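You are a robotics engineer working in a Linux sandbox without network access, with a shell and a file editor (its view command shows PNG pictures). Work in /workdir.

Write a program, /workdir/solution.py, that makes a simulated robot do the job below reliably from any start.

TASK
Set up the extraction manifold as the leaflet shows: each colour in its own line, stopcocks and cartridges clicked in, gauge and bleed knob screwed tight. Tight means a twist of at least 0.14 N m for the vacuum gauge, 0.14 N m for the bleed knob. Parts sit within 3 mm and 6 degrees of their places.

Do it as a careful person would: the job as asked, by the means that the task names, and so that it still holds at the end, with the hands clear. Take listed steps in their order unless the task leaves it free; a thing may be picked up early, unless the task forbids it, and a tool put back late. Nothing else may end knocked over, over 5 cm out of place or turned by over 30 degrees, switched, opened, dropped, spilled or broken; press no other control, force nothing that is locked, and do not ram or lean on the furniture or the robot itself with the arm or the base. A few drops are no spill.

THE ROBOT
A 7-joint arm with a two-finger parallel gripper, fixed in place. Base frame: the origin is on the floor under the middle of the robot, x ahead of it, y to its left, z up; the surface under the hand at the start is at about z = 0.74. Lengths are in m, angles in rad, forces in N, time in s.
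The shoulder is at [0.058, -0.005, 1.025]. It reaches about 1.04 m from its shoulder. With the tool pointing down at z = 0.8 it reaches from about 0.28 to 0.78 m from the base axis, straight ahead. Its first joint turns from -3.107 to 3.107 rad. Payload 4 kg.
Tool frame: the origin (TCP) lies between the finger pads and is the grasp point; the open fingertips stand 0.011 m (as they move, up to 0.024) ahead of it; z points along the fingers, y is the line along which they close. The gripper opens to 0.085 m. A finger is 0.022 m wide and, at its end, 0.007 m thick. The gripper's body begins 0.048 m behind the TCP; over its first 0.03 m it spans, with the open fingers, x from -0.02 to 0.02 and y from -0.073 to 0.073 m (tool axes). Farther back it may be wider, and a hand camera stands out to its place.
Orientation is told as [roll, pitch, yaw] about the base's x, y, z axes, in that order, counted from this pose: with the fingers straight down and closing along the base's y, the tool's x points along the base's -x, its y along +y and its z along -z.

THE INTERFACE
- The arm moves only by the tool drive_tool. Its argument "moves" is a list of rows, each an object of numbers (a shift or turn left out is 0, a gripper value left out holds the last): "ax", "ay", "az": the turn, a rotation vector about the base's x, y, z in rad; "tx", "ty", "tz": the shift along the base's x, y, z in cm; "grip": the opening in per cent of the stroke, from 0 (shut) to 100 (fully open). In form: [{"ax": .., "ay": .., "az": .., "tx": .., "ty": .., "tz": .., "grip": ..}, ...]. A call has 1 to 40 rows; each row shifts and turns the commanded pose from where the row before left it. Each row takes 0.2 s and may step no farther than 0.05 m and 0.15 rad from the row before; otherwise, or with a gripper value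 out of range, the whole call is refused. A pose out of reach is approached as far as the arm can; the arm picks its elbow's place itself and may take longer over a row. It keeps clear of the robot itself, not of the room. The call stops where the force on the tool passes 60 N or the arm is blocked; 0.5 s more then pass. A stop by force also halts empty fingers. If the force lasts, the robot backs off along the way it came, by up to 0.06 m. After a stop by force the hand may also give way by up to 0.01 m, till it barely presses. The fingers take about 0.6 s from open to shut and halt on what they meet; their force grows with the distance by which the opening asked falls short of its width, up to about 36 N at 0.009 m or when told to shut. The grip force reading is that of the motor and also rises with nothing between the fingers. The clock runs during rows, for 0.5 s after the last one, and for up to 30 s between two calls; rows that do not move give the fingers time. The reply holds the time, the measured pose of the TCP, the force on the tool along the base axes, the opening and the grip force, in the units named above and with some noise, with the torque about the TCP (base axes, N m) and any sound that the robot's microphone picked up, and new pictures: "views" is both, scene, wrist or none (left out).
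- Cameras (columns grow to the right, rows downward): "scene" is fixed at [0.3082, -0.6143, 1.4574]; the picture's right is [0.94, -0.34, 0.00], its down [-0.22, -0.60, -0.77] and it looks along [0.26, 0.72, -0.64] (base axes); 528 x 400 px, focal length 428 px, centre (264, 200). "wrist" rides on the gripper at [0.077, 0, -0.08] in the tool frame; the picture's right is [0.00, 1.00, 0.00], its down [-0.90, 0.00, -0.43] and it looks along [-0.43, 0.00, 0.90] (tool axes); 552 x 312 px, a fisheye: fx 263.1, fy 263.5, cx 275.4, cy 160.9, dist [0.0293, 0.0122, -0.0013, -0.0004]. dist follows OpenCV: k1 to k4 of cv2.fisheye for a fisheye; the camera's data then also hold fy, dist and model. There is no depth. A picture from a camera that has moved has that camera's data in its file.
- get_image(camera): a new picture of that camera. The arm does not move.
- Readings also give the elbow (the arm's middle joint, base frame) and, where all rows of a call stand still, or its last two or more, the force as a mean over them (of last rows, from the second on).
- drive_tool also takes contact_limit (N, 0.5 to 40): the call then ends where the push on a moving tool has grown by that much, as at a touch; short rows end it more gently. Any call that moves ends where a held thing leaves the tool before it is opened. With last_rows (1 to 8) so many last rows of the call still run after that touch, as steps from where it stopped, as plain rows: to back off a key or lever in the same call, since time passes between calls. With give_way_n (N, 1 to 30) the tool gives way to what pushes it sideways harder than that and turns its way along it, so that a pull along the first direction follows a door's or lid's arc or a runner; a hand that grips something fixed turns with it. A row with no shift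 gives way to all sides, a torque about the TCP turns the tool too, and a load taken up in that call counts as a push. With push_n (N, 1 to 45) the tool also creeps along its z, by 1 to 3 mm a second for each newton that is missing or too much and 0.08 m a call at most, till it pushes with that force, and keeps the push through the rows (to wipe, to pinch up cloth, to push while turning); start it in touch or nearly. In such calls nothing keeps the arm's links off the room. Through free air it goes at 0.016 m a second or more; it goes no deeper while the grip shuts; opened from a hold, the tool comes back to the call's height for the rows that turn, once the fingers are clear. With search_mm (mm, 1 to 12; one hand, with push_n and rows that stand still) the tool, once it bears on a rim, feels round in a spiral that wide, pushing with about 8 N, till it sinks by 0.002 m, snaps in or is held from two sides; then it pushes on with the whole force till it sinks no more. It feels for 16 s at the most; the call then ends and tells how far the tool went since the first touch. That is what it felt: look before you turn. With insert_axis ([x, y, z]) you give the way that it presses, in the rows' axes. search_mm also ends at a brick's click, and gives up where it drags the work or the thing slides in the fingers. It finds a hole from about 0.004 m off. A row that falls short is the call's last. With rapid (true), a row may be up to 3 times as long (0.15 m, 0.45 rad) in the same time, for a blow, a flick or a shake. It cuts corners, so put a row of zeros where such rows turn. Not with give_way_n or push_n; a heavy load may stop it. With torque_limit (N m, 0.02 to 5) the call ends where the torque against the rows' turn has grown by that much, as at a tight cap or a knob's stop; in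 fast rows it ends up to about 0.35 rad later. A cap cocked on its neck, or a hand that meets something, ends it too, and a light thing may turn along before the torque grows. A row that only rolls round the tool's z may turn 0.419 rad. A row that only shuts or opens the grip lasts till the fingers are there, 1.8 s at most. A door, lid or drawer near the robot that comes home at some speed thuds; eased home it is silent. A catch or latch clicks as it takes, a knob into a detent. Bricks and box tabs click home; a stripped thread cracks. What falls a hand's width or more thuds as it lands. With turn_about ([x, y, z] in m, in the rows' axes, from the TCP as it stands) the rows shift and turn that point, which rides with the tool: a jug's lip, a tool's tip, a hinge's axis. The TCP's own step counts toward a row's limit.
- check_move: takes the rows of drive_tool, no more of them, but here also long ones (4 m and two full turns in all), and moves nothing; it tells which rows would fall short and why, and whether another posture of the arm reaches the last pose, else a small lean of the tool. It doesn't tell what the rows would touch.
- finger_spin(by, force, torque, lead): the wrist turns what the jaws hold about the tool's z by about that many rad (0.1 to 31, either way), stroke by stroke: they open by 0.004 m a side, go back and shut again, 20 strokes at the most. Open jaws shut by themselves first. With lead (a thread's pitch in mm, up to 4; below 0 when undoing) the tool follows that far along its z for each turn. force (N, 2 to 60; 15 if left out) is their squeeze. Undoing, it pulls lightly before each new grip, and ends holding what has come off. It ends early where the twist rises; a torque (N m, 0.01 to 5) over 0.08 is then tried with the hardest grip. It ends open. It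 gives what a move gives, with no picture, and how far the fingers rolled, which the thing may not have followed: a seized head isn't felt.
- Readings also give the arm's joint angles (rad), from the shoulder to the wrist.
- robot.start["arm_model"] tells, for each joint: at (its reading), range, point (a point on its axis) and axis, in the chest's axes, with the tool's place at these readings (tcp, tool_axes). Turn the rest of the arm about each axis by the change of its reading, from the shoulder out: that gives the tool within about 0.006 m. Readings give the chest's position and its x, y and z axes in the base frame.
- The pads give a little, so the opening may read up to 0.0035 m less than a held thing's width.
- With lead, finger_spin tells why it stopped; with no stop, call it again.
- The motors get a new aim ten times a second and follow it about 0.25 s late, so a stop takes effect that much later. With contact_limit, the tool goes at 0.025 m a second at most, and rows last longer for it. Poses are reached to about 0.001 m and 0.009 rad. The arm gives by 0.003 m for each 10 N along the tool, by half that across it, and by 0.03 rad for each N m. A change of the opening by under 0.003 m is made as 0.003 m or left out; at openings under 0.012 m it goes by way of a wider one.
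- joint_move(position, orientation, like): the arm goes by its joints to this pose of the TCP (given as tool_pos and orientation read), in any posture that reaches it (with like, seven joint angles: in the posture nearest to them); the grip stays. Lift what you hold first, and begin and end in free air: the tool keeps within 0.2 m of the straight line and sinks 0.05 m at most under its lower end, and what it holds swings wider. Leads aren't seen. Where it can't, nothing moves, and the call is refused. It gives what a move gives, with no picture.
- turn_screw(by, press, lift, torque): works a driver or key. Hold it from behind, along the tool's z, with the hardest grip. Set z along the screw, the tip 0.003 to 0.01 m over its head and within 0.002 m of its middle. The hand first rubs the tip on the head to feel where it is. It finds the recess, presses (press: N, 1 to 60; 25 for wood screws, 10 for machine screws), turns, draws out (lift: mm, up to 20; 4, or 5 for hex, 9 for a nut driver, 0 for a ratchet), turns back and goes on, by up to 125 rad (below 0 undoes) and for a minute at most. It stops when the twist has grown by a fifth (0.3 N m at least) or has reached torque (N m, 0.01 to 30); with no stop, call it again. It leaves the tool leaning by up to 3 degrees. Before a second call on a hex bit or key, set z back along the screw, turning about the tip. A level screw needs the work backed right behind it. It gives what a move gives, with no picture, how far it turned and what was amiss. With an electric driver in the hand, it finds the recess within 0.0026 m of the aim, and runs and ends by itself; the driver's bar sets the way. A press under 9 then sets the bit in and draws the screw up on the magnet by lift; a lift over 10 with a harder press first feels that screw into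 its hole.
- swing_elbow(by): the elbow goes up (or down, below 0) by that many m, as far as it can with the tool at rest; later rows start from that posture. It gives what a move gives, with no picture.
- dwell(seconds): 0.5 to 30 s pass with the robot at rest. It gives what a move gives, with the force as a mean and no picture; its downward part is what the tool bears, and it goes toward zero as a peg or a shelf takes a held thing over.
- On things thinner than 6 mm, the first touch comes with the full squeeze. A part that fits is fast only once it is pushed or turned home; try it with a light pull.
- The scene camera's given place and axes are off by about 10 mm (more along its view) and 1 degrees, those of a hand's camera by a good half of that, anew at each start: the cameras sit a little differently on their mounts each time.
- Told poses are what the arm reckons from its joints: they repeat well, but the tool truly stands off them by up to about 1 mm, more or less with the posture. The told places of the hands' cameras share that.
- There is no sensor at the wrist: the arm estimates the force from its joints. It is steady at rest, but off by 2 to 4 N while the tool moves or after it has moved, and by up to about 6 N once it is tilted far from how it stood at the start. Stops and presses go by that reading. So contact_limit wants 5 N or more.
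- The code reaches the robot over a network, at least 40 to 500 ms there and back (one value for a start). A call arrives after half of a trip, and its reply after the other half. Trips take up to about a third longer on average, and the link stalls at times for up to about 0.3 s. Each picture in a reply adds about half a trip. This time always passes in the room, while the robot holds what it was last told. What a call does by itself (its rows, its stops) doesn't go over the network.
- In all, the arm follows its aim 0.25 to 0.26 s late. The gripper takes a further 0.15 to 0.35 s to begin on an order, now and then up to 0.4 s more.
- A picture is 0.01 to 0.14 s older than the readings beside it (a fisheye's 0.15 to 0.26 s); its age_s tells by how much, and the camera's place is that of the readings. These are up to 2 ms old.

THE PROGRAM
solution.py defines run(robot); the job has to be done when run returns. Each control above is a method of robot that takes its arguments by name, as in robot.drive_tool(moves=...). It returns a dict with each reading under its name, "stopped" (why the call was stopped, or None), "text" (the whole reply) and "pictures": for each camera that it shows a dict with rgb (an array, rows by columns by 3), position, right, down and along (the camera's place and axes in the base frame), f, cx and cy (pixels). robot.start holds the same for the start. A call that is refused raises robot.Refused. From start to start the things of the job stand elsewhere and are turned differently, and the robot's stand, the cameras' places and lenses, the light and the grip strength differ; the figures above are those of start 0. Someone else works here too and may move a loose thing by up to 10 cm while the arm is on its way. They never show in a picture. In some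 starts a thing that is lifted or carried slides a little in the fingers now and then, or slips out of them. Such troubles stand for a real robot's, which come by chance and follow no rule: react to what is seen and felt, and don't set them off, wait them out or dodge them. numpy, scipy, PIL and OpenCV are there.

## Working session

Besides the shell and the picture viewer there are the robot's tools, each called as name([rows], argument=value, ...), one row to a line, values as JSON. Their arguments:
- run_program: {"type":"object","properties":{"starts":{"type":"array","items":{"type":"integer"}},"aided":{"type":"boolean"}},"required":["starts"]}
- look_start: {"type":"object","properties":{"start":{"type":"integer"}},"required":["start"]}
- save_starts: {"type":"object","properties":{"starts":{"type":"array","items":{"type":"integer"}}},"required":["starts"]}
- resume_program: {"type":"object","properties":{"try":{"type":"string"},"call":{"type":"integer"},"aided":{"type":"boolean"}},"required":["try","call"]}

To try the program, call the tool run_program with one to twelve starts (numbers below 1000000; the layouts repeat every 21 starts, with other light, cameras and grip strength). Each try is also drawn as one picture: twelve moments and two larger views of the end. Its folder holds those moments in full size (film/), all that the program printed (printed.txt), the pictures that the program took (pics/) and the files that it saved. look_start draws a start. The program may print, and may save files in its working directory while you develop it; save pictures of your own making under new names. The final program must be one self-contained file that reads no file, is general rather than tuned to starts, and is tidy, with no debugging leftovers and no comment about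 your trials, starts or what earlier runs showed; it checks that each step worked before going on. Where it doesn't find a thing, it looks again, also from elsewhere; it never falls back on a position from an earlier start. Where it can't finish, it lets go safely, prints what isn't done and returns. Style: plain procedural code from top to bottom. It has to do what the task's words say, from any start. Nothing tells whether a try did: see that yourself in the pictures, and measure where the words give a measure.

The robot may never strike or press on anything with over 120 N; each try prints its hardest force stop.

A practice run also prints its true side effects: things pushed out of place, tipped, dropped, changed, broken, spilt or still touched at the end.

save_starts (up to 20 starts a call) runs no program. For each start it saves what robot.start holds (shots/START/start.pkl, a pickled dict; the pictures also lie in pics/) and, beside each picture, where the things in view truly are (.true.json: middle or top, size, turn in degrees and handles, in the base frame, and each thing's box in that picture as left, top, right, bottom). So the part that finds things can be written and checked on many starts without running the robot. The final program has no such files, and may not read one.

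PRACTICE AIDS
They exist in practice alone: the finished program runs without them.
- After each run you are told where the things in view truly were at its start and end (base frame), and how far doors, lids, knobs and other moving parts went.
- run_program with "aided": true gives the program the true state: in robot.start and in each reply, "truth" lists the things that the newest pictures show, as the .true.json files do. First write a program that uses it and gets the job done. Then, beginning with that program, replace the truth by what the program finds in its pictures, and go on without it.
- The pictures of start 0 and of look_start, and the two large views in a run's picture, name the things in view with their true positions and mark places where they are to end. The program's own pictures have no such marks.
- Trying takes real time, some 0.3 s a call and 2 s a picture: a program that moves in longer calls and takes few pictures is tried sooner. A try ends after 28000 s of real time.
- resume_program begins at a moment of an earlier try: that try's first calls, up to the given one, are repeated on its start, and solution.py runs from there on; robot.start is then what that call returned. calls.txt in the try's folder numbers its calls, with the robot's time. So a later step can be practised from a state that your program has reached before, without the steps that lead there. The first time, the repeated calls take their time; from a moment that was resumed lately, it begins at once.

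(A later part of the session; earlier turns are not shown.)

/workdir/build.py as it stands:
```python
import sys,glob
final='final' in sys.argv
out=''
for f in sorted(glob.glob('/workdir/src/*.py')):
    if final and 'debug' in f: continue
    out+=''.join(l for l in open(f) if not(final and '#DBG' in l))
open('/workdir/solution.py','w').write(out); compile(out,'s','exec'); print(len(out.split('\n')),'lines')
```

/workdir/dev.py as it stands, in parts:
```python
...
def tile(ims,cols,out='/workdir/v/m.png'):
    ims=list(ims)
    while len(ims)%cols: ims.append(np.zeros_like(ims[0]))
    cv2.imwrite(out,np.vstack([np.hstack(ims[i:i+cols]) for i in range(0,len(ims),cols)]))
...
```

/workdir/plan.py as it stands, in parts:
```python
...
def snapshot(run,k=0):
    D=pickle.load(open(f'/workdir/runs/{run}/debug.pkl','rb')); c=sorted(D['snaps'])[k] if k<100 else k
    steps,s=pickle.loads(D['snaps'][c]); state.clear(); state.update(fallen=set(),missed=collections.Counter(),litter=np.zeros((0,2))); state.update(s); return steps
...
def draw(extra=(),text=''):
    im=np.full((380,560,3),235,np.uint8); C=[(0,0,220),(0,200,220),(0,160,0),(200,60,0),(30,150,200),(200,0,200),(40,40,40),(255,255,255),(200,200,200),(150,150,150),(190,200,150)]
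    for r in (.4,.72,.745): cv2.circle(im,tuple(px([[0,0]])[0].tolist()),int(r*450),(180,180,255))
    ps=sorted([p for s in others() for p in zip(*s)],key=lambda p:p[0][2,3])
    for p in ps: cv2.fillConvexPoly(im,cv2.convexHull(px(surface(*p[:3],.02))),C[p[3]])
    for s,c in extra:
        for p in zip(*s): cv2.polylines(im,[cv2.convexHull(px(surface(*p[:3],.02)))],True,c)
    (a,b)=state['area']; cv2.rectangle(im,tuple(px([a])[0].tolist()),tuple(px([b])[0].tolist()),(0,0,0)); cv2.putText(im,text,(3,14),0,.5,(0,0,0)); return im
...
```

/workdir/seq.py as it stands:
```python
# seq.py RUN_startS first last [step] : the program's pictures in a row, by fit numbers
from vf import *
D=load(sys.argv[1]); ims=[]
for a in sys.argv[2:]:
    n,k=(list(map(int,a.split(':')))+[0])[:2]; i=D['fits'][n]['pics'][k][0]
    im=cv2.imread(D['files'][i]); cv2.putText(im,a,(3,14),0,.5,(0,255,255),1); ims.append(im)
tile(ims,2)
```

```bash
cd /workdir && grep -E "\] (slide|make way)" runs/030_*/log.txt | cut -c6-150; python3 - <<'E'
from plan import *
ims=[]
for r in ('030_start13','030_start14','030_start22','030_start7'):
    snapshot(r); ims.append(draw([],r))
tile(ims,2)
E
```

```text
030_start10/log.txt:[59 190s cpu41] make way ('lid',) 3 [0.53 0.17] -1.712
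030_start10/log.txt:[82 266s cpu45] slide 3 [0.57 0.17] -1.591 [0.53 0.19] -1.591 [ 0.02 -0.04  0.11]
030_start13/log.txt:[56 196s cpu41] make way ('lid',) 3 [0.54 0.16] -1.571
030_start13/log.txt:[77 265s cpu46] slide 4 [0.58 0.16] -1.572 [0.54 0.22] -1.812 [ 0.02 -0.04  0.11]
030_start13/log.txt:[91 307s cpu46] slide 2 [0.54 0.21] -1.841 [0.56 0.21] -1.841 [ 0.02 -0.04  0.11]
030_start14/log.txt:[103 310s cpu45] make way ('lid',) 4 [0.56 0.03] -1.837
030_start14/log.txt:[124 373s cpu50] slide 7 [0.62 0.03] -1.597 [0.54 0.07] -0.997 [0.02 0.04 0.11]
030_start15/log.txt:[56 198s cpu41] slide 2 [0.58 0.11] -1.569 [0.56 0.11] -1.449 [ 0.02 -0.04  0.11]
030_start22/log.txt:[56 191s cpu41] slide 2 [0.64 0.1 ] 1.636 [0.64 0.12] 1.636 [0.02 0.04 0.11]
030_start7/log.txt:[97 304s cpu51] slide 2 [0.6  0.15] 1.435 [0.62 0.13] 1.555 [0.02 0.04 0.11]
030_start7/log.txt:[112 344s cpu52] slide 2 [0.61 0.14] 1.562 [0.61 0.14] 1.682 [0.02 0.04 0.11]
030_start7/log.txt:[127 381s cpu53] slide 2 [0.61 0.14] 1.650 [0.61 0.14] 1.770 [0.02 0.04 0.11]
030_start7/log.txt:[142 417s cpu53] slide 2 [0.61 0.13] 1.747 [0.61 0.13] 1.867 [ 0.02 -0.04  0.11]
030_start8/log.txt:[56 211s cpu40] slide 2 [0.64 0.12] -1.585 [0.64 0.14] -1.585 [ 0.02 -0.04  0.11]
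030_start8/log.txt:[71 251s cpu41] slide 2 [0.63 0.13] -1.614 [0.63 0.15] -1.614 [ 0.02 -0.04  0.11]
030_start8/log.txt:[85 288s cpu41] slide 2 [0.63 0.14] -1.642 [0.61 0.14] -1.642 [ 0.02 -0.04  0.11]
```

View /workdir/v/m.png

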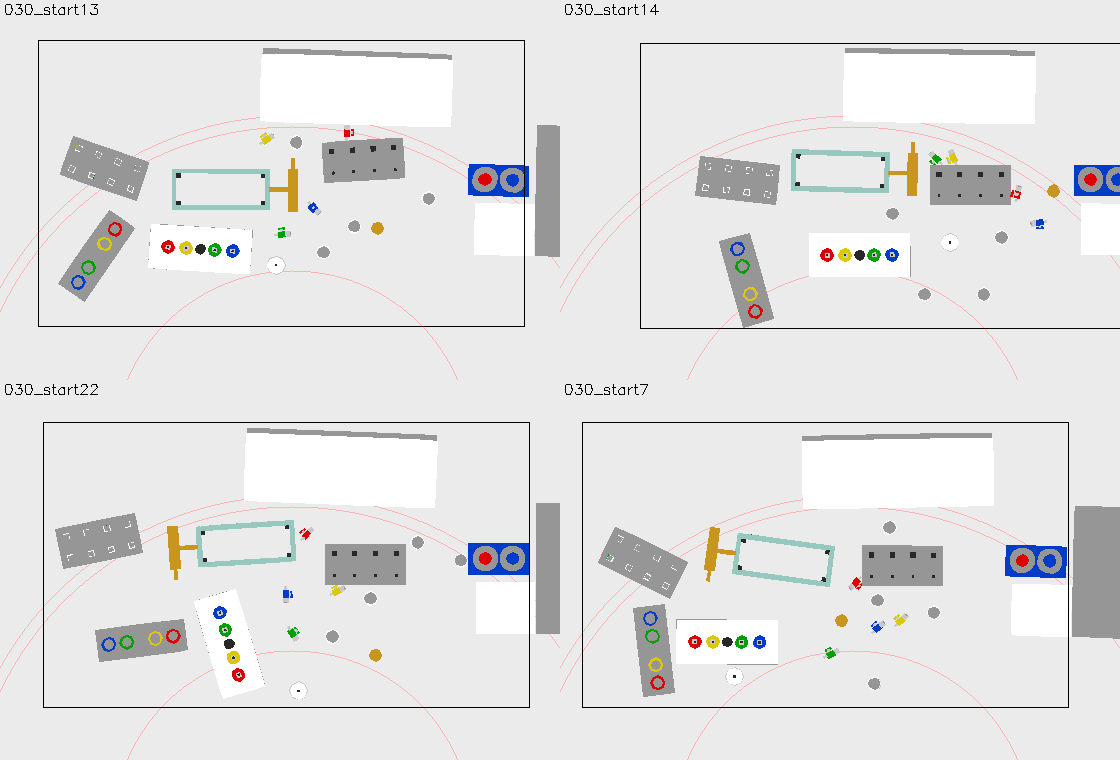

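```bash
cd /workdir && python3 build.py
```

```text
1829 lines
```

run_program(starts=[8,22,14,11,16,17,13,2,3,4,12,19], aided=true)

```text
start 8: the program ran to its end; ended at 2225 s after 838 calls; force stops 0; side effects: none; picture: runs/034_start8/film.png
truly, at the start (base frame, m): glass vacuum chamber middle [0.644, 0.093, 0.794], turned -91.0 degrees; tube carrier middle [0.474, 0.397, 0.783], turned 142.0 degrees; chamber lid middle [0.421, 0.158, 0.76], turned 45.0 degrees; collection tube middle [0.704, 0.342, 0.784], turned -94.0 degrees; sample cup middle [0.612, -0.379, 0.764], turned -128.0 degrees; collection tube middle [0.711, 0.434, 0.784], turned -94.0 degrees; sample cup middle [0.713, -0.371, 0.764], turned 43.0 degrees; collection tube middle [0.7, 0.296, 0.784], turned -94.0 degrees; sample cup middle [0.509, -0.019, 0.764], turned 16.0 degrees; collection tube middle [0.708, 0.388, 0.784], turned -94.0 degrees; sample cup middle [0.401, -0.221, 0.764], turned 78.0 degrees; stopcock middle [0.655, -0.317, 0.746], turned 64.0 degrees; sorbent cartridge middle [0.653, 0.3, 0.779], turned -94.0 degrees; stopcock middle [0.698, -0.284, 0.746], turned -156.0 degrees; sorbent cartridge middle [0.656, 0.346, 0.779], turned -94.0 degrees; stopcock middle [0.674, -0.107, 0.746], turned -151.0 degrees
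truly, at the end (base frame, m): glass vacuum chamber middle [0.64, 0.103, 0.794], turned -92.0 degrees; tube carrier middle [0.633, 0.134, 0.794], turned -92.0 degrees; chamber lid middle [0.632, 0.135, 0.861], turned -92.0 degrees; sample cup middle [0.633, 0.166, 0.969], turned -100.0 degrees; sample cup middle [0.632, 0.103, 0.969], turned 71.0 degrees; sample cup middle [0.634, 0.207, 0.969], turned 163.0 degrees; sample cup middle [0.63, 0.062, 0.969], turned -164.0 degrees; stopcock middle [0.631, 0.207, 0.879], turned -93.0 degrees; sorbent cartridge middle [0.635, 0.206, 0.924], turned -153.0 degrees; stopcock middle [0.63, 0.167, 0.879], turned -92.0 degrees; sorbent cartridge middle [0.633, 0.167, 0.924], turned -79.0 degrees; stopcock middle [0.628, 0.103, 0.879], turned -92.0 degrees; sorbent cartridge middle [0.631, 0.103, 0.924], turned -167.0 degrees; stopcock middle [0.626, 0.063, 0.879], turned -92.0 degrees; sorbent cartridge middle [0.63, 0.063, 0.924], turned -61.0 degrees; vacuum gauge middle [0.657, -0.026, 0.836], turned -70.0 degrees
The manifold is set up.

start 22: the program ran to its end; ended at 3547 s after 1627 calls; force stops 0; side effects: none; picture: runs/034_start22/film.png
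truly, at the start (base frame, m): glass vacuum chamber middle [0.625, 0.134, 0.794], turned 93.0 degrees; tube carrier middle [0.423, 0.336, 0.783], turned 97.0 degrees; chamber lid middle [0.414, 0.141, 0.76], turned 16.0 degrees; collection tube middle [0.671, 0.412, 0.784], turned -79.0 degrees; sample cup middle [0.43, -0.087, 0.764], turned 36.0 degrees; collection tube middle [0.653, 0.502, 0.784], turned -79.0 degrees; sample cup middle [0.516, -0.172, 0.764], turned 167.0 degrees; collection tube middle [0.68, 0.367, 0.784], turned -79.0 degrees; sample cup middle [0.638, -0.277, 0.764], turned -160.0 degrees; collection tube middle [0.662, 0.457, 0.784], turned -79.0 degrees; sample cup middle [0.598, -0.373, 0.764], turned 24.0 degrees; stopcock middle [0.659, -0.029, 0.746], turned 47.0 degrees; sorbent cartridge middle [0.633, 0.358, 0.779], turned -79.0 degrees; stopcock middle [0.534, -0.096, 0.746], turned 26.0 degrees; sorbent cartridge middle [0.624, 0.403, 0.779], turned -79.0 degrees; stopcock middle [0.439, -0.002, 0.746], turned -59.0 degrees
truly, at the end (base frame, m): glass vacuum chamber middle [0.622, 0.167, 0.794], turned 93.0 degrees; tube carrier middle [0.633, 0.137, 0.794], turned 93.0 degrees; chamber lid middle [0.634, 0.137, 0.861], turned 93.0 degrees; collection tube middle [0.636, 0.065, 0.797], turned 137.0 degrees; sample cup middle [0.492, -0.305, 0.754], turned -106.0 degrees; collection tube middle [0.635, 0.105, 0.797], turned -24.0 degrees; sample cup middle [0.635, 0.105, 0.969], turned -85.0 degrees; collection tube middle [0.632, 0.169, 0.797], turned -179.0 degrees; sample cup middle [0.637, 0.065, 0.969], turned -112.0 degrees; collection tube middle [0.63, 0.209, 0.797], turned -43.0 degrees; sample cup middle [0.598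, -0.373, 0.764], turned 24.0 degrees; stopcock middle [0.64, 0.065, 0.879], turned 93.0 degrees; sorbent cartridge middle [0.637, 0.065, 0.924], turned -144.0 degrees; stopcock middle [0.639, 0.105, 0.879], turned 93.0 degrees; sorbent cartridge middle [0.635, 0.105, 0.924], turned -75.0 degrees; stopcock middle [0.636, 0.169, 0.88], turned 93.0 degrees
The cartridge of the green line is pressed in, but no click was heard.
Stopped at: cup of the green line: it doesn't go in. Not done: cup of the green line, cup of the blue line.

start 14: the program ran to its end; ended at 2396 s after 943 calls; force stops 0; side effects: none; picture: runs/034_start14/film.png
truly, at the start (base frame, m): glass vacuum chamber middle [0.628, -0.003, 0.794], turned -92.0 degrees; tube carrier middle [0.378, 0.236, 0.783], turned 16.0 degrees; chamber lid middle [0.434, -0.015, 0.76], turned -90.0 degrees; collection tube middle [0.621, 0.231, 0.784], turned -96.0 degrees; sample cup middle [0.474, -0.33, 0.764], turned -94.0 degrees; collection tube middle [0.631, 0.323, 0.784], turned -96.0 degrees; sample cup middle [0.526, -0.087, 0.764], turned 93.0 degrees; collection tube middle [0.617, 0.185, 0.784], turned -96.0 degrees; sample cup middle [0.347, -0.159, 0.764], turned -126.0 degrees; collection tube middle [0.626, 0.277, 0.784], turned -96.0 degrees; sample cup middle [0.347, -0.291, 0.764], turned -168.0 degrees; stopcock middle [0.57, -0.362, 0.748], turned -102.0 degrees; sorbent cartridge middle [0.569, 0.191, 0.779], turned -96.0 degrees; stopcock middle [0.649, -0.22, 0.746], turned 111.0 degrees; sorbent cartridge middle [0.574, 0.236, 0.779], turned -96.0 degrees; stopcock middle [0.646, -0.183, 0.746], turned 135.0 degrees
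truly, at the end (base frame, m): glass vacuum chamber middle [0.562, -0.005, 0.794], turned -105.0 degrees; tube carrier middle [0.561, 0.028, 0.794], turned -105.0 degrees; chamber lid middle [0.561, 0.027, 0.861], turned -105.0 degrees; sample cup middle [0.554, -0.004, 0.969], turned -49.0 degrees; sample cup middle [0.58, 0.096, 0.969], turned 78.0 degrees; sample cup middle [0.569, 0.058, 0.969], turned -37.0 degrees; sample cup middle [0.543, -0.043, 0.969], turned -48.0 degrees; stopcock middle [0.576, 0.098, 0.879], turned -105.0 degrees; sorbent cartridge middle [0.58, 0.097, 0.924], turned -165.0 degrees; stopcock middle [0.566, 0.059, 0.879], turned -106.0 degrees; sorbent cartridge middle [0.569, 0.058, 0.924], turned -91.0 degrees; stopcock middle [0.55, -0.003, 0.879], turned -105.0 degrees; sorbent cartridge middle [0.553, -0.004, 0.924], turned -137.0 degrees; stopcock middle [0.54, -0.042, 0.879], turned -105.0 degrees; sorbent cartridge middle [0.543, -0.042, 0.924], turned -75.0 degrees; vacuum gauge middle [0.55, -0.135, 0.836], turned -120.0 degrees
The manifold is set up.

start 11: the program ran to its end; ended at 2165 s after 886 calls; force stops 0; side effects: none; picture: runs/034_start11/film.png
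truly, at the start (base frame, m): glass vacuum chamber middle [0.589, 0.079, 0.794], turned -90.0 degrees; tube carrier middle [0.417, 0.364, 0.783], turned 75.0 degrees; chamber lid middle [0.372, 0.105, 0.76], turned -105.0 degrees; collection tube middle [0.624, 0.339, 0.784], turned -65.0 degrees; sample cup middle [0.37, -0.197, 0.764], turned 39.0 degrees; collection tube middle [0.585, 0.422, 0.784], turned -65.0 degrees; sample cup middle [0.499, -0.091, 0.764], turned 172.0 degrees; collection tube middle [0.644, 0.297, 0.784], turned -65.0 degrees; sample cup middle [0.665, -0.226, 0.764], turned 60.0 degrees; collection tube middle [0.605, 0.38, 0.784], turned -65.0 degrees; sample cup middle [0.621, -0.093, 0.764], turned -156.0 degrees; stopcock middle [0.5, 0.08, 0.746], turned 102.0 degrees; sorbent cartridge middle [0.601, 0.277, 0.779], turned -65.0 degrees; stopcock middle [0.677, -0.042, 0.746], turned -154.0 degrees; sorbent cartridge middle [0.581, 0.318, 0.779], turned -65.0 degrees; stopcock middle [0.448, -0.197, 0.746], turned 77.0 degrees
truly, at the end (base frame, m): glass vacuum chamber middle [0.552, 0.212, 0.794], turned -49.0 degrees; tube carrier middle [0.524, 0.232, 0.794], turned -49.0 degrees; chamber lid middle [0.524, 0.231, 0.861], turned -49.0 degrees; collection tube middle [0.477, 0.287, 0.797], turned 176.0 degrees; sample cup middle [0.571, 0.176, 0.969], turned 34.0 degrees; collection tube middle [0.503, 0.256, 0.797], turned 172.0 degrees; sample cup middle [0.477, 0.286, 0.969], turned -132.0 degrees; collection tube middle [0.545, 0.208, 0.797], turned -139.0 degrees; sample cup middle [0.545, 0.207, 0.969], turned 130.0 degrees; collection tube middle [0.572, 0.178, 0.797], turned -143.0 degrees; sample cup middle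 [0.503, 0.255, 0.969], turned 170.0 degrees; stopcock middle [0.474, 0.283, 0.879], turned -49.0 degrees; sorbent cartridge middle [0.477, 0.286, 0.924], turned -80.0 degrees; stopcock middle [0.5, 0.253, 0.879], turned -50.0 degrees; sorbent cartridge middle [0.503, 0.255, 0.924], turned -125.0 degrees; stopcock middle [0.542, 0.204, 0.879], turned -49.0 degrees
The manifold is set up.

start 16: the program ran to its end; ended at 1679 s after 655 calls; force stops 0; side effects: none; picture: runs/034_start16/film.png
truly, at the start (base frame, m): glass vacuum chamber middle [0.59, 0.061, 0.794], turned -92.0 degrees; tube carrier middle [0.387, 0.322, 0.783], turned 157.0 degrees; chamber lid middle [0.391, 0.027, 0.76], turned 175.0 degrees; collection tube middle [0.661, 0.339, 0.784], turned -62.0 degrees; sample cup middle [0.394, -0.351, 0.764], turned 58.0 degrees; collection tube middle [0.617, 0.42, 0.784], turned -62.0 degrees; sample cup middle [0.58, -0.131, 0.764], turned 16.0 degrees; collection tube middle [0.683, 0.299, 0.784], turned -62.0 degrees; sample cup middle [0.318, -0.133, 0.764], turned 72.0 degrees; collection tube middle [0.639, 0.38, 0.784], turned -62.0 degrees; sample cup middle [0.661, -0.427, 0.764], turned 143.0 degrees; stopcock middle [0.467, -0.341, 0.746], turned 158.0 degrees; sorbent cartridge middle [0.641, 0.276, 0.779], turned -62.0 degrees; stopcock middle [0.462, -0.192, 0.746], turned 77.0 degrees; sorbent cartridge middle [0.619, 0.316, 0.779], turned -62.0 degrees; stopcock middle [0.438, -0.272, 0.746], turned 85.0 degrees
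truly, at the end (base frame, m): glass vacuum chamber middle [0.59, 0.061, 0.794], turned -92.0 degrees; tube carrier middle [0.582, 0.092, 0.794], turned -92.0 degrees; chamber lid middle [0.582, 0.092, 0.861], turned -92.0 degrees; sample cup middle [0.394, -0.351, 0.764], turned 58.0 degrees; sample cup middle [0.58, -0.131, 0.764], turned 16.0 degrees; sample cup middle [0.318, -0.133, 0.764], turned 72.0 degrees; sample cup middle [0.661, -0.427, 0.764], turned 143.0 degrees; stopcock middle [0.581, 0.165, 0.879], turned -92.0 degrees; sorbent cartridge middle [0.641, 0.276, 0.779], turned -62.0 degrees; stopcock middle [0.58, 0.125, 0.879], turned -92.0 degrees; sorbent cartridge middle [0.619, 0.316, 0.779], turned -62.0 degrees; stopcock middle [0.487, -0.356, 0.746], turned -167.0 degrees; sorbent cartridge middle [0.575, 0.397, 0.779], turned -62.0 degrees; stopcock middle [0.515, -0.213, 0.746], turned -94.0 degrees; sorbent cartridge middle [0.597, 0.357, 0.779], turned -62.0 degrees; vacuum gauge middle [0.609, -0.068, 0.836], turned -4.0 degrees
Stopped at: stopcock of the green line: the arm stopped short (out of reach). Not done: stopcock of the green

start 17: the program ran to its end; ended at 1788 s after 751 calls; force stops 0; side effects: none; picture: runs/034_start17/film.png
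truly, at the start (base frame, m): glass vacuum chamber middle [0.589, -0.122, 0.794], turned -90.0 degrees; tube carrier middle [0.55, 0.177, 0.783], turned 107.0 degrees; chamber lid middle [0.383, -0.218, 0.76], turned 154.0 degrees; collection tube middle [0.739, 0.133, 0.784], turned -116.0 degrees; sample cup middle [0.696, -0.112, 0.764], turned -166.0 degrees; collection tube middle [0.779, 0.215, 0.784], turned -116.0 degrees; sample cup middle [0.666, -0.508, 0.764], turned 67.0 degrees; collection tube middle [0.719, 0.091, 0.784], turned -116.0 degrees; sample cup middle [0.426, -0.518, 0.764], turned -133.0 degrees; collection tube middle [0.759, 0.174, 0.784], turned -116.0 degrees; sample cup middle [0.68, -0.317, 0.764], turned 0.0 degrees; stopcock middle [0.498, -0.401, 0.746], turned -35.0 degrees; sorbent cartridge middle [0.675, 0.112, 0.779], turned -116.0 degrees; stopcock middle [0.609, -0.345, 0.77], turned -74.0 degrees; sorbent cartridge middle [0.695, 0.153, 0.779], turned -116.0 degrees; stopcock middle [0.643, -0.301, 0.746], turned -33.0 degrees
truly, at the end (base frame, m): glass vacuum chamber middle [0.589, -0.122, 0.794], turned -90.0 degrees; tube carrier middle [0.581, -0.091, 0.794], turned -90.0 degrees; chamber lid middle [0.58, -0.09, 0.861], turned -90.0 degrees; sample cup middle [0.58, -0.057, 0.969], turned -90.0 degrees; sample cup middle [0.581, -0.122, 0.969], turned 52.0 degrees; sample cup middle [0.581, -0.163, 0.969], turned -164.0 degrees; sample cup middle [0.581, -0.017, 0.969], turned 90.0 degrees; stopcock middle [0.577, -0.018, 0.879], turned -90.0 degrees; sorbent cartridge middle [0.58, -0.017, 0.924], turned -150.0 degrees; stopcock middle [0.577, -0.058, 0.879], turned -90.0 degrees; sorbent cartridge middle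 [0.58, -0.058, 0.924], turned 150.0 degrees; stopcock middle [0.577, -0.122, 0.879], turned -90.0 degrees; sorbent cartridge middle [0.58, -0.122, 0.924], turned -165.0 degrees; stopcock middle [0.577, -0.162, 0.879], turned -90.0 degrees; sorbent cartridge middle [0.581, -0.162, 0.924], turned 166.0 degrees; vacuum gauge middle [0.612, -0.25, 0.836], turned 173.0 degrees
The manifold is set up.

start 13: the program ran to its end; ended at 2105 s after 671 calls; force stops 0; side effects: none; picture: runs/034_start13/film.png
truly, at the start (base frame, m): glass vacuum chamber middle [0.589, 0.128, 0.794], turned -90.0 degrees; tube carrier middle [0.432, 0.437, 0.783], turned 145.0 degrees; chamber lid middle [0.447, 0.206, 0.76], turned -94.0 degrees; collection tube middle [0.642, 0.389, 0.784], turned -109.0 degrees; sample cup middle [0.441, -0.068, 0.764], turned 150.0 degrees; collection tube middle [0.671, 0.477, 0.784], turned -109.0 degrees; sample cup middle [0.684, -0.007, 0.764], turned -76.0 degrees; collection tube middle [0.627, 0.346, 0.784], turned -109.0 degrees; sample cup middle [0.56, -0.303, 0.764], turned -55.0 degrees; collection tube middle [0.656, 0.433, 0.784], turned -109.0 degrees; sample cup middle [0.499, -0.136, 0.764], turned 171.0 degrees; stopcock middle [0.707, -0.124, 0.746], turned 88.0 degrees; sorbent cartridge middle [0.581, 0.361, 0.779], turned -109.0 degrees; stopcock middle [0.694, 0.061, 0.746], turned 34.0 degrees; sorbent cartridge middle [0.596, 0.405, 0.779], turned -109.0 degrees; stopcock middle [0.484, 0.023, 0.746], turned 5.0 degrees
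truly, at the end (base frame, m): glass vacuum chamber middle [0.57, 0.141, 0.794], turned -92.0 degrees; tube carrier middle [0.563, 0.172, 0.794], turned -92.0 degrees; chamber lid middle [0.562, 0.173, 0.861], turned -91.0 degrees; sample cup middle [0.441, -0.068, 0.764], turned 150.0 degrees; sample cup middle [0.705, 0.186, 0.764], turned 29.0 degrees; sample cup middle [0.56, -0.304, 0.764], turned -53.0 degrees; sample cup middle [0.499, -0.136, 0.764], turned 171.0 degrees; stopcock middle [0.56, 0.246, 0.879], turned -91.0 degrees; sorbent cartridge middle [0.581, 0.361, 0.779], turned -109.0 degrees; stopcock middle [0.618, 0.043, 0.746], turned -154.0 degrees; sorbent cartridge middle [0.596, 0.405, 0.779], turned -109.0 degrees; stopcock middle [0.496, -0.268, 0.746], turned -77.0 degrees; sorbent cartridge middle [0.625, 0.492, 0.779], turned -109.0 degrees; stopcock middle [0.541, -0.048, 0.746], turned -47.0 degrees; sorbent cartridge middle [0.611, 0.448, 0.779], turned -109.0 degrees; vacuum gauge middle [0.589, 0.012, 0.836], turned -122.0 degrees
Stopped at: stopcock of the yellow line: there is no room to take hold of it. Not done: stopcock of the yellow

start 2: the program ran to its end; ended at 2128 s after 867 calls; force stops 0; side effects: none; picture: runs/034_start2/film.png
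truly, at the start (base frame, m): glass vacuum chamber middle [0.637, 0.107, 0.794], turned -91.0 degrees; tube carrier middle [0.449, 0.374, 0.783], turned -165.0 degrees; chamber lid middle [0.437, 0.128, 0.76], turned -177.0 degrees; collection tube middle [0.677, 0.361, 0.784], turned -102.0 degrees; sample cup middle [0.432, -0.022, 0.764], turned 119.0 degrees; collection tube middle [0.696, 0.451, 0.784], turned -102.0 degrees; sample cup middle [0.485, -0.269, 0.764], turned -14.0 degrees; collection tube middle [0.668, 0.316, 0.784], turned -102.0 degrees; sample cup middle [0.711, -0.341, 0.764], turned -29.0 degrees; collection tube middle [0.687, 0.406, 0.784], turned -102.0 degrees; sample cup middle [0.541, -0.362, 0.764], turned -110.0 degrees; stopcock middle [0.597, -0.09, 0.746], turned -176.0 degrees; sorbent cartridge middle [0.621, 0.325, 0.779], turned -102.0 degrees; stopcock middle [0.5, -0.214, 0.746], turned 149.0 degrees; sorbent cartridge middle [0.63, 0.37, 0.779], turned -102.0 degrees; stopcock middle [0.713, -0.243, 0.746], turned -35.0 degrees
truly, at the end (base frame, m): glass vacuum chamber middle [0.637, 0.106, 0.794], turned -91.0 degrees; tube carrier middle [0.628, 0.137, 0.794], turned -91.0 degrees; chamber lid middle [0.629, 0.137, 0.861], turned -91.0 degrees; sample cup middle [0.629, 0.169, 0.969], turned -152.0 degrees; sample cup middle [0.629, 0.104, 0.969], turned -19.0 degrees; sample cup middle [0.63, 0.209, 0.969], turned 45.0 degrees; sample cup middle [0.627, 0.064, 0.969], turned 9.0 degrees; stopcock middle [0.626, 0.209, 0.879], turned -92.0 degrees; sorbent cartridge middle [0.629, 0.209, 0.924], turned -136.0 degrees; stopcock middle [0.625, 0.169, 0.879], turned -90.0 degrees; sorbent cartridge middle [0.629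, 0.169, 0.924], turned -74.0 degrees; stopcock middle [0.625, 0.105, 0.879], turned -91.0 degrees; sorbent cartridge middle [0.628, 0.105, 0.924], turned -93.0 degrees; stopcock middle [0.624, 0.065, 0.879], turned -91.0 degrees; sorbent cartridge middle [0.628, 0.065, 0.924], turned -62.0 degrees; vacuum gauge middle [0.659, -0.023, 0.836], turned -19.0 degrees
The manifold is set up.

start 3: the program ran to its end; ended at 1875 s after 723 calls; force stops 0; side effects: none; picture: runs/034_start3/film.png
truly, at the start (base frame, m): glass vacuum chamber middle [0.66, 0.138, 0.794], turned 81.0 degrees; tube carrier middle [0.45, 0.391, 0.783], turned -143.0 degrees; chamber lid middle [0.445, 0.195, 0.76], turned 9.0 degrees; collection tube middle [0.663, 0.405, 0.784], turned -118.0 degrees; sample cup middle [0.418, -0.25, 0.764], turned 25.0 degrees; collection tube middle [0.705, 0.487, 0.784], turned -118.0 degrees; sample cup middle [0.536, 0.041, 0.764], turned 56.0 degrees; collection tube middle [0.641, 0.364, 0.784], turned -118.0 degrees; sample cup middle [0.722, -0.242, 0.764], turned -118.0 degrees; collection tube middle [0.684, 0.446, 0.784], turned -118.0 degrees; sample cup middle [0.405, 0.087, 0.764], turned 61.0 degrees; stopcock middle [0.541, -0.156, 0.746], turned -150.0 degrees; sorbent cartridge middle [0.599, 0.387, 0.779], turned -118.0 degrees; stopcock middle [0.745, -0.149, 0.746], turned -25.0 degrees; sorbent cartridge middle [0.62, 0.427, 0.779], turned -118.0 degrees; stopcock middle [0.562, -0.206, 0.746], turned 145.0 degrees
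truly, at the end (base frame, m): glass vacuum chamber middle [0.634, 0.124, 0.794], turned 89.0 degrees; tube carrier middle [0.641, 0.092, 0.794], turned 89.0 degrees; chamber lid middle [0.642, 0.093, 0.861], turned 88.0 degrees; sample cup middle [0.644, 0.165, 0.969], turned 129.0 degrees; sample cup middle [0.639, 0.021, 0.969], turned -110.0 degrees; sample cup middle [0.64, 0.061, 0.969], turned -30.0 degrees; sample cup middle [0.643, 0.124, 0.969], turned 59.0 degrees; stopcock middle [0.643, 0.021, 0.879], turned 88.0 degrees; sorbent cartridge middle [0.64, 0.021, 0.924], turned -151.0 degrees; stopcock middle [0.644, 0.061, 0.879], turned 88.0 degrees; sorbent cartridge middle [0.641, 0.061, 0.924], turned -76.0 degrees; stopcock middle [0.646, 0.125, 0.879], turned 88.0 degrees; sorbent cartridge middle [0.643, 0.125, 0.924], turned -151.0 degrees; stopcock middle [0.647, 0.165, 0.879], turned 88.0 degrees; sorbent cartridge middle [0.644, 0.165, 0.924], turned -93.0 degrees; vacuum gauge middle [0.614, 0.253, 0.836], turned 138.0 degrees
The manifold is set up.

start 4: the program ran to its end; ended at 1896 s after 788 calls; force stops 0; side effects: none; picture: runs/034_start4/film.png
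truly, at the start (base frame, m): glass vacuum chamber middle [0.656, 0.146, 0.794], turned -82.0 degrees; tube carrier middle [0.422, 0.274, 0.783], turned -179.0 degrees; chamber lid middle [0.437, 0.12, 0.76], turned 157.0 degrees; collection tube middle [0.57, 0.419, 0.784], turned -88.0 degrees; sample cup middle [0.731, -0.202, 0.764], turned -35.0 degrees; collection tube middle [0.566, 0.511, 0.784], turned -88.0 degrees; sample cup middle [0.456, -0.039, 0.764], turned 49.0 degrees; collection tube middle [0.572, 0.373, 0.784], turned -88.0 degrees; sample cup middle [0.544, -0.065, 0.764], turned -40.0 degrees; collection tube middle [0.568, 0.465, 0.784], turned -88.0 degrees; sample cup middle [0.544, -0.166, 0.764], turned -130.0 degrees; stopcock middle [0.625, -0.281, 0.746], turned 29.0 degrees; sorbent cartridge middle [0.524, 0.371, 0.779], turned -88.0 degrees; stopcock middle [0.501, -0.109, 0.746], turned 26.0 degrees; sorbent cartridge middle [0.522, 0.417, 0.779], turned -88.0 degrees; stopcock middle [0.56, -0.316, 0.746], turned -143.0 degrees
truly, at the end (base frame, m): glass vacuum chamber middle [0.656, 0.145, 0.794], turned -82.0 degrees; tube carrier middle [0.642, 0.174, 0.794], turned -81.0 degrees; chamber lid middle [0.643, 0.176, 0.861], turned -81.0 degrees; sample cup middle [0.638, 0.207, 0.969], turned 64.0 degrees; sample cup middle [0.648, 0.145, 0.969], turned 58.0 degrees; sample cup middle [0.631, 0.248, 0.969], turned -1.0 degrees; collection tube middle [0.653, 0.102, 0.797], turned -36.0 degrees; sample cup middle [0.654, 0.105, 0.969], turned -30.0 degrees; stopcock middle [0.628, 0.246, 0.879], turned -81.0 degrees; sorbent cartridge middle [0.632, 0.247, 0.924], turned -125.0 degrees; stopcock middle [0.634, 0.207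, 0.879], turned -81.0 degrees; sorbent cartridge middle [0.638, 0.208, 0.924], turned -65.0 degrees; stopcock middle [0.644, 0.144, 0.879], turned -81.0 degrees; sorbent cartridge middle [0.648, 0.145, 0.924], turned -23.0 degrees; stopcock middle [0.651, 0.104, 0.879], turned -82.0 degrees; sorbent cartridge middle [0.654, 0.105, 0.924], turned 174.0 degrees
The manifold is set up.

start 12: the program ran to its end; ended at 2223 s after 790 calls; force stops 0; side effects: none; picture: runs/034_start12/film.png
truly, at the start (base frame, m): glass vacuum chamber middle [0.571, 0.087, 0.794], turned -87.0 degrees; tube carrier middle [0.388, 0.322, 0.783], turned -175.0 degrees; chamber lid middle [0.394, 0.138, 0.76], turned -106.0 degrees; collection tube middle [0.645, 0.336, 0.784], turned -84.0 degrees; sample cup middle [0.406, -0.2, 0.764], turned 138.0 degrees; collection tube middle [0.636, 0.428, 0.784], turned -84.0 degrees; sample cup middle [0.69, -0.212, 0.764], turned 96.0 degrees; collection tube middle [0.65, 0.291, 0.784], turned -84.0 degrees; sample cup middle [0.632, -0.33, 0.764], turned -104.0 degrees; collection tube middle [0.641, 0.382, 0.784], turned -84.0 degrees; sample cup middle [0.383, -0.312, 0.764], turned 156.0 degrees; stopcock middle [0.523, -0.257, 0.746], turned -150.0 degrees; sorbent cartridge middle [0.602, 0.286, 0.779], turned -84.0 degrees; stopcock middle [0.694, -0.089, 0.746], turned 36.0 degrees; sorbent cartridge middle [0.597, 0.332, 0.779], turned -84.0 degrees; stopcock middle [0.484, -0.268, 0.746], turned 55.0 degrees
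truly, at the end (base frame, m): glass vacuum chamber middle [0.571, 0.086, 0.794], turned -87.0 degrees; tube carrier middle [0.56, 0.116, 0.794], turned -87.0 degrees; chamber lid middle [0.559, 0.116, 0.861], turned -87.0 degrees; sample cup middle [0.563, 0.044, 0.969], turned -1.0 degrees; sample cup middle [0.557, 0.189, 0.969], turned -111.0 degrees; sample cup middle [0.559, 0.149, 0.969], turned 3.0 degrees; sample cup middle [0.562, 0.084, 0.969], turned -157.0 degrees; stopcock middle [0.552, 0.188, 0.879], turned -87.0 degrees; sorbent cartridge middle [0.556, 0.189, 0.924], turned -117.0 degrees; stopcock middle [0.554, 0.148, 0.879], turned -87.0 degrees; sorbent cartridge middle [0.558, 0.149, 0.924], turned -72.0 degrees; stopcock middle [0.557, 0.084, 0.879], turned -87.0 degrees; sorbent cartridge middle [0.562, 0.085, 0.924], turned -133.0 degrees; stopcock middle [0.559, 0.044, 0.879], turned -86.0 degrees; sorbent cartridge middle [0.563, 0.044, 0.924], turned -39.0 degrees; vacuum gauge middle [0.6, -0.041, 0.836], turned 43.0 degrees
The manifold is set up.

start 19: the program ran to its end; ended at 2055 s after 765 calls; force stops 0; side effects: none; picture: runs/034_start19/film.png
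truly, at the start (base frame, m): glass vacuum chamber middle [0.619, 0.036, 0.794], turned -91.0 degrees; tube carrier middle [0.784, 0.293, 0.783], turned 101.0 degrees; chamber lid middle [0.385, 0.065, 0.76], turned 176.0 degrees; collection tube middle [0.578, 0.312, 0.784], turned -71.0 degrees; sample cup middle [0.669, -0.194, 0.77], turned 48.0 degrees; collection tube middle [0.548, 0.399, 0.784], turned -71.0 degrees; sample cup middle [0.327, -0.327, 0.764], turned -94.0 degrees; collection tube middle [0.593, 0.269, 0.784], turned -71.0 degrees; sample cup middle [0.514, -0.235, 0.764], turned 121.0 degrees; collection tube middle [0.563, 0.356, 0.784], turned -71.0 degrees; sample cup middle [0.494, -0.293, 0.764], turned 51.0 degrees; stopcock middle [0.346, -0.062, 0.746], turned 152.0 degrees; sorbent cartridge middle [0.548, 0.253, 0.779], turned -71.0 degrees; stopcock middle [0.453, -0.215, 0.746], turned 114.0 degrees; sorbent cartridge middle [0.533, 0.296, 0.779], turned -71.0 degrees; stopcock middle [0.491, -0.056, 0.746], turned 61.0 degrees
truly, at the end (base frame, m): glass vacuum chamber middle [0.619, 0.036, 0.794], turned -91.0 degrees; tube carrier middle [0.612, 0.067, 0.794], turned -91.0 degrees; chamber lid middle [0.611, 0.067, 0.861], turned -91.0 degrees; sample cup middle [0.611, 0.035, 0.969], turned 2.0 degrees; sample cup middle [0.609, -0.006, 0.969], turned 28.0 degrees; sample cup middle [0.612, 0.139, 0.969], turned -148.0 degrees; collection tube middle [0.611, -0.005, 0.797], turned -15.0 degrees; sample cup middle [0.612, 0.099, 0.969], turned 159.0 degrees; stopcock middle [0.609, 0.139, 0.879], turned -91.0 degrees; sorbent cartridge middle [0.612, 0.139, 0.924], turned -136.0 degrees; stopcock middle [0.608, 0.099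, 0.879], turned -91.0 degrees; sorbent cartridge middle [0.612, 0.099, 0.924], turned -76.0 degrees; stopcock middle [0.606, 0.035, 0.879], turned -91.0 degrees; sorbent cartridge middle [0.61, 0.035, 0.924], turned -27.0 degrees; stopcock middle [0.605, -0.005, 0.879], turned -91.0 degrees; sorbent cartridge middle [0.609, -0.005, 0.924], turned -168.0 degrees
The manifold is set up.
```

```bash
cd /workdir
grep -E "TROUBLE|SHORT|thud|make room|CRASH|ROUTE|\] slide|make way" runs/034_*/log.txt | sed -E 's/runs.034_start//; s/.log.txt:/ /; s/ [0-9]+s cpu[0-9]+//' | cut -c1-120 | grep -v "^16 " | head -70; python3 lg.py 034_start16 430 440 SHORT | cut -c1-400; grep SHORT runs/034_start16/log.txt | head -3 | cut -c1-420
```

```text
11 [56] make way ('stopcock', 0) 3 [0.54 0.11] -1.691
11 [64] TROUBLE ('chamber',) there is no room to take hold of it
11 [70] make way ('carrier',) 9 [0.52 0.23] -0.851
11 [82] TROUBLE ('chamber',) it slipped out of the fingers
11 [88] make way ('carrier',) 9 [0.5  0.23] -0.729
11 [111] slide 9 [0.58 0.11] -1.570 [0.52 0.23] -0.850 [0.02 0.04 0.11]
13 [56] make way ('lid',) 2 [0.56 0.16] -1.571
13 [77] make way ('stopcock', 2) 2 [0.56 0.16] -1.571
13 [105] slide 2 [0.58 0.16] -1.572 [0.56 0.18] -1.572 [ 0.02 -0.04  0.11]
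13 [134] TROUBLE ('carrier',) the fingers missed it
13 [159]    SHORT1 [ 36.3   46.97 117.87] [38.1  48.75 89.04] [ 0.  0. -1.] [ 0.86  0.76 -0.73  0.37  0.56  2.06  3.07] 
13 [160]    SHORT2 [ 36.3   46.95 115.78] [ 0.72  0.84 -1.33  0.53  0.97  2.05  3.06] '2989, 0.1968, 1.3099]\nout of rea
13 [401]    HEARD ['heard: thud']
13 [401] TROUBLE ('stopcock', 0) it slipped out of the fingers
13 [486] TROUBLE ('stopcock', 0) it slipped out of the fingers
13 [585]    HEARD ['heard: thud']
13 [585] TROUBLE ('stopcock', 1) it slipped out of the fingers
13 [603] TROUBLE ('stopcock', 1) there is no room to take hold of it
13 [605] make room ('cup', 1)
13 [629] TROUBLE ('stopcock', 1) there is no room to take hold of it
13 [635] TROUBLE ('stopcock', 1) there is no room to take hold of it
13 [641] TROUBLE ('stopcock', 1) there is no room to take hold of it
13 [647] TROUBLE ('stopcock', 1) there is no room to take hold of it
13 [653] TROUBLE ('stopcock', 1) there is no room to take hold of it
13 [659] TROUBLE ('stopcock', 1) there is no room to take hold of it
13 [665] TROUBLE ('stopcock', 1) there is no room to take hold of it
14 [105] make way ('lid',) 4 [0.56 0.03] -1.837
14 [138] make way ('cup', 0) 4 [0.56 0.03] -1.839
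14 [166] slide 4 [0.62 0.03] -1.599 [0.56 0.03] -1.839 [ 0.02 -0.04  0.11]
14 [371]    HEARD ['heard: thud']
14 [371] TROUBLE ('bleed knob',) it slipped out of the fingers
2 [786] TROUBLE ('cup', 2) it doesn't sit in its place
22 [59] slide 3 [0.64 0.1 ] 1.635 [0.64 0.14] 1.635 [0.02 0.04 0.11]
22 [264]    HEARD ['heard: thud']
22 [264] TROUBLE ('bleed knob',) it slipped out of the fingers
22 [369] TROUBLE ('stopcock', 0) the fingers missed it
22 [595] TROUBLE ('stopcock', 3) the fingers missed it
22 [962] TROUBLE ('cup', 2) it doesn't go in
22 [1061] TROUBLE ('cup', 2) it doesn't go in
22 [1160] TROUBLE ('cup', 2) it doesn't go in
22 [1180] TROUBLE ('cup', 2) it slipped out of the fingers
22 [1308] TROUBLE ('cup', 2) it doesn't go in
22 [1411] TROUBLE ('cup', 2) it doesn't go in
22 [1514] TROUBLE ('cup', 2) it doesn't go in
22 [1617] TROUBLE ('cup', 2) it doesn't go in
3 [56] slide 2 [0.66 0.11] 1.413 [0.64 0.09] 1.533 [0.02 0.04 0.11]
8 [56] slide 2 [0.64 0.12] -1.584 [0.64 0.14] -1.584 [ 0.02 -0.04  0.11]
8 [341] TROUBLE ('stopcock', 0) it slipped out of the fingers
8 [503] TROUBLE ('stopcock', 2) the fingers missed it
431 SHORT1 [ 46.38 -27.81  91.8 ] [ 46.24 -27.75  96.7 ] [-0.7   0.06 -0.71] [-0.29  1.14  0.53  0.69 -0.06  2.05 -2.53] [-0.45  1.1   0.    0.57  0.31  2.2  -2.69] '0.42
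432 SHORT2 [ 46.43 -27.84  92.5 ] [-0.29  1.13  0.53  0.69 -0.07  2.05 -2.53] ' [0.423, -0.1169, 1.2029]\nout of reach, approached as far as the arm can: row 1 (row 1: jo
432 SHORT [ 46.43 -27.84  92.5 ] [ 46.24 -27.75  96.7 ] [-0.7   0.06 -0.71] [-0.29  1.13  0.53  0.69 -0.07  2.05 -2.53] [-0.45  1.1   0.    0.57  0.31  2.2  -2.69] ' [0.4
[431 1249s cpu66]    SHORT1 [ 46.38 -27.81  91.8 ] [ 46.24 -27.75  96.7 ] [-0.7   0.06 -0.71] [-0.29  1.14  0.53  0.69 -0.06  2.05 -2.53] [-0.45  1.1   0.    0.57  0.31  2.2  -2.69] '0.4261, -0.1171, 1.197]\nout of reach, approached as far as the arm can: row 4 (row 4: joint 6 at its end (1 is at the shoulder); short by 0.018 m and '
[432 1250s cpu66]    SHORT2 [ 46.43 -27.84  92.5 ] [-0.29  1.13  0.53  0.69 -0.07  2.05 -2.53] ' [0.423, -0.1169, 1.2029]\nout of reach, approached as far as the arm can: row 1 (row 1: joint 6 at its end (1 is at the shoulder); short by 0.004 m an'
[432 1250s cpu66]    SHORT [ 46.43 -27.84  92.5 ] [ 46.24 -27.75  96.7 ] [-0.7   0.06 -0.71] [-0.29  1.13  0.53  0.69 -0.07  2.05 -2.53] [-0.45  1.1   0.    0.57  0.31  2.2  -2.69] ' [0.423, -0.1169, 1.2029]\nout of reach, approached as far as the arm can: row 1 (row 1: joint 6 at its end (1 is at the shoulder); short by 0.004 m an'
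```

```bash
cd /workdir && python3 lg.py 034_start22 500 600 "STEP|TROUBLE|push|handle|grasp|grip|seat" | cut -c1-130; python3 lg.py 034_start22 700 790 | cut -c1-130 | grep -v recheck | head -40
```

```text
503 handle #139 stopcock1 1.00 d 0.0,0.0,0.0 r -0.0,0.0,-0.7 T:0.5,0.9,-0.5 0.1deg
510 push [0.6356, 0.1048, 0.9111] [-2.4, -0.4, 2.3] 0.011  stopped in row 19: the force on the tool changed by as much
512 STEP stopcock2
519 grip ('stopcock', 2) (2, True)
528 grasp stopcock2 gap 0.0112 force 19.200 off [ 0.19 -0.28  0.2 ]
543 grip ('stopcock', 2) (0, False)
552 grasp stopcock2 gap 0.0112 force 36.100 off [ 0.26  0.19 -0.21]
561 seat stopcock2 left -0.4 F [0.9, -0.4, 1.6] touch
569 handle #151 stopcock2 1.00 d 0.0,0.0,0.0 r 0.0,-0.0,0.2 T:-0.4,1.4,-0.5 -0.0deg
576 push [0.6325, 0.1697, 0.9109] [-1.4, -0.3, 0.9] 0.011  stopped in row 20: the force on the tool changed by as much
578 STEP stopcock3
585 grip ('stopcock', 3) (94, True)
595 grasp stopcock3 gap 0.0071 force 0.100 off [-0.93 -0.29 -0.05]
595 TROUBLE ('stopcock', 3) the fingers missed it
702 HEARD ['heard: snap']
702 push [0.6296, 0.2099, 0.911] [-1.6, 0.4, 1.4] 0.011  stopped in row 20: the force on the tool changed by as much
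704 STEP cartridge0
709 confirm #173 cartridge0 0.73 d -0.4,-0.5,0.0 r -0.7,0.1,0.0 T:0.2,1.6,0.0
709 confirm #174 cartridge0 0.75 d -0.6,0.0,0.0 r 0.1,0.6,0.0 T:-0.0,1.5,0.1
709 grip ('cartridge', 0) (17, False)
716 grasp cartridge0 gap 0.0160 force 35.700 off [-0.16  0.43 -0.2 ]
720 hold #177 cartridge0 0.73 d -0.5,-0.7,-0.5 r -0.5,0.1,-0.0 T:-0.3,0.7,-0.4 tilt1
722 hold #179 cartridge0 0.71 d -0.4,-0.4,-0.7 r -0.4,0.0,0.0 T:-0.1,0.4,-0.2 tilt1
724 seat cartridge0 left 5.8 F [-1.4, 1.1, -0.3] touch
725 HEARD ['heard: snap']
725 push [0.6415, 0.0653, 0.9625] [-2.8, -0.1, 26.2] 0.016
727 STEP cartridge1
733 confirm #180 cartridge1 0.79 d -0.6,-0.6,0.0 r -0.5,0.1,0.0 T:-0.3,1.3,0.0
733 confirm #181 cartridge1 0.80 d -0.2,0.3,0.1 r 0.2,0.3,0.0 T:-0.3,1.5,0.1
733 grip ('cartridge', 1) (16, False)
740 grasp cartridge1 gap 0.0160 force 35.900 off [-0.99 -0.42 -0.43]
744 hold #184 cartridge1 0.62 d -0.2,-0.3,-0.7 r -0.1,-0.2,-0.0 T:0.4,0.8,-0.3 tilt1
746 hold #186 cartridge1 0.66 d 0.3,-0.4,-0.6 r -0.2,-0.3,-0.0 T:-0.1,0.7,-0.1 tilt1
748 seat cartridge1 left 6.0 F [-1.3, -0.4, -1.2] touch
749 HEARD ['heard: snap']
749 push [0.6366, 0.1068, 0.9631] [-2.7, -1.4, -0.5] 0.016  stopped in row 21: the force on the tool changed by as much
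751 STEP cartridge2
757 confirm #187 cartridge2 0.56 d 0.6,-0.1,0.1 r -0.1,-0.1,0.0 T:0.4,0.8,0.1
757 confirm #188 cartridge2 0.67 d -1.0,-0.7,0.1 r -0.6,0.7,0.0 T:-0.1,0.5,0.2
757 grip ('cartridge', 2) (65, False)
766 grasp cartridge2 gap 0.0160 force 36.000 off [-0.24  0.19 -0.86]
770 hold #191 cartridge2 0.27 d -1.6,0.4,2.2 r 0.1,-0.0,-0.0 T:none
772 hold cartridge2 none
774 seat cartridge2 left 15.7 F [-2.6, 0.9, -2.7] touch
775 push [0.6335, 0.1695, 0.9722] [0.6, 2.1, 26.9] 0.015
776 hold #193 cartridge2 0.27 d -0.6,1.7,0.2 r -0.1,0.2,-0.0 T:none
779 hold #195 cartridge2 0.29 d -1.7,1.7,7.9 r -0.0,-0.2,-0.0 T:none
781 seat cartridge2 left 16.5 F [-1.8, -0.4, -2.3] touch
782 push [0.6327, 0.1681, 0.9701] [-3.0, 0.6, -1.0] 0.015  stopped in row 20: the force on the tool changed by as much
783 hold cartridge2 none
786 hold cartridge2 none
788 seat cartridge2 left -4.2 F [-2.2, -1.4, -3.8] touch
789 push [0.628, 0.1656, 0.939] [-12.5, -4.7, 20.7] 0.015
790 hold cartridge2 none
```

```bash
cd /workdir && python3 vf.py 034_start22 186 191 193 195 size=260 margin=40; cp v/m.png v/a.png; python3 seq.py 034_start22 189 191; python3 -c "
import cv2,numpy as np
a=cv2.imread('v/a.png');b=cv2.imread('v/m.png');a=cv2.copyMakeBorder(a,0,0,0,b.shape[1]-a.shape[1],0);cv2.imwrite('v/m.png',np.vstack([a,b]))"; python3 lg.py 034_start22 757 800 | cut -c1-130 | grep -E "recheck|SAID|push|HEARD"
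```

```text
762 recheck #189 cartridge2 0.48 d -0.3,0.1,0.2 r 0.0,-0.0,-0.0 T:-0.5,0.6,0.4
770 recheck #190 lid 0.88 d 1.0,0.2,0.0 r -0.0,0.0,0.0 T:0.3,1.4,0.5 0.2deg
772 recheck #192 lid 0.85 d 0.2,0.0,-0.0 r -0.0,-0.0,0.0 T:0.5,1.4,0.5 0.2deg
775 push [0.6335, 0.1695, 0.9722] [0.6, 2.1, 26.9] 0.015
779 recheck #194 lid 0.83 d 1.0,0.3,0.1 r -0.0,0.0,-0.2 T:0.6,0.8,-0.4 0.0deg
782 push [0.6327, 0.1681, 0.9701] [-3.0, 0.6, -1.0] 0.015  stopped in row 20: the force on the tool changed by as much
786 recheck #196 lid 0.82 d 0.0,0.1,0.1 r -0.0,-0.0,-0.1 T:0.6,0.8,0.6 -0.1deg
789 push [0.628, 0.1656, 0.939] [-12.5, -4.7, 20.7] 0.015
795 push [0.6262, 0.1672, 0.9666] [-1.4, 3.0, -2.1] 0.000
795 SAID The cartridge of the green line is pressed in, but no click was heard.
```

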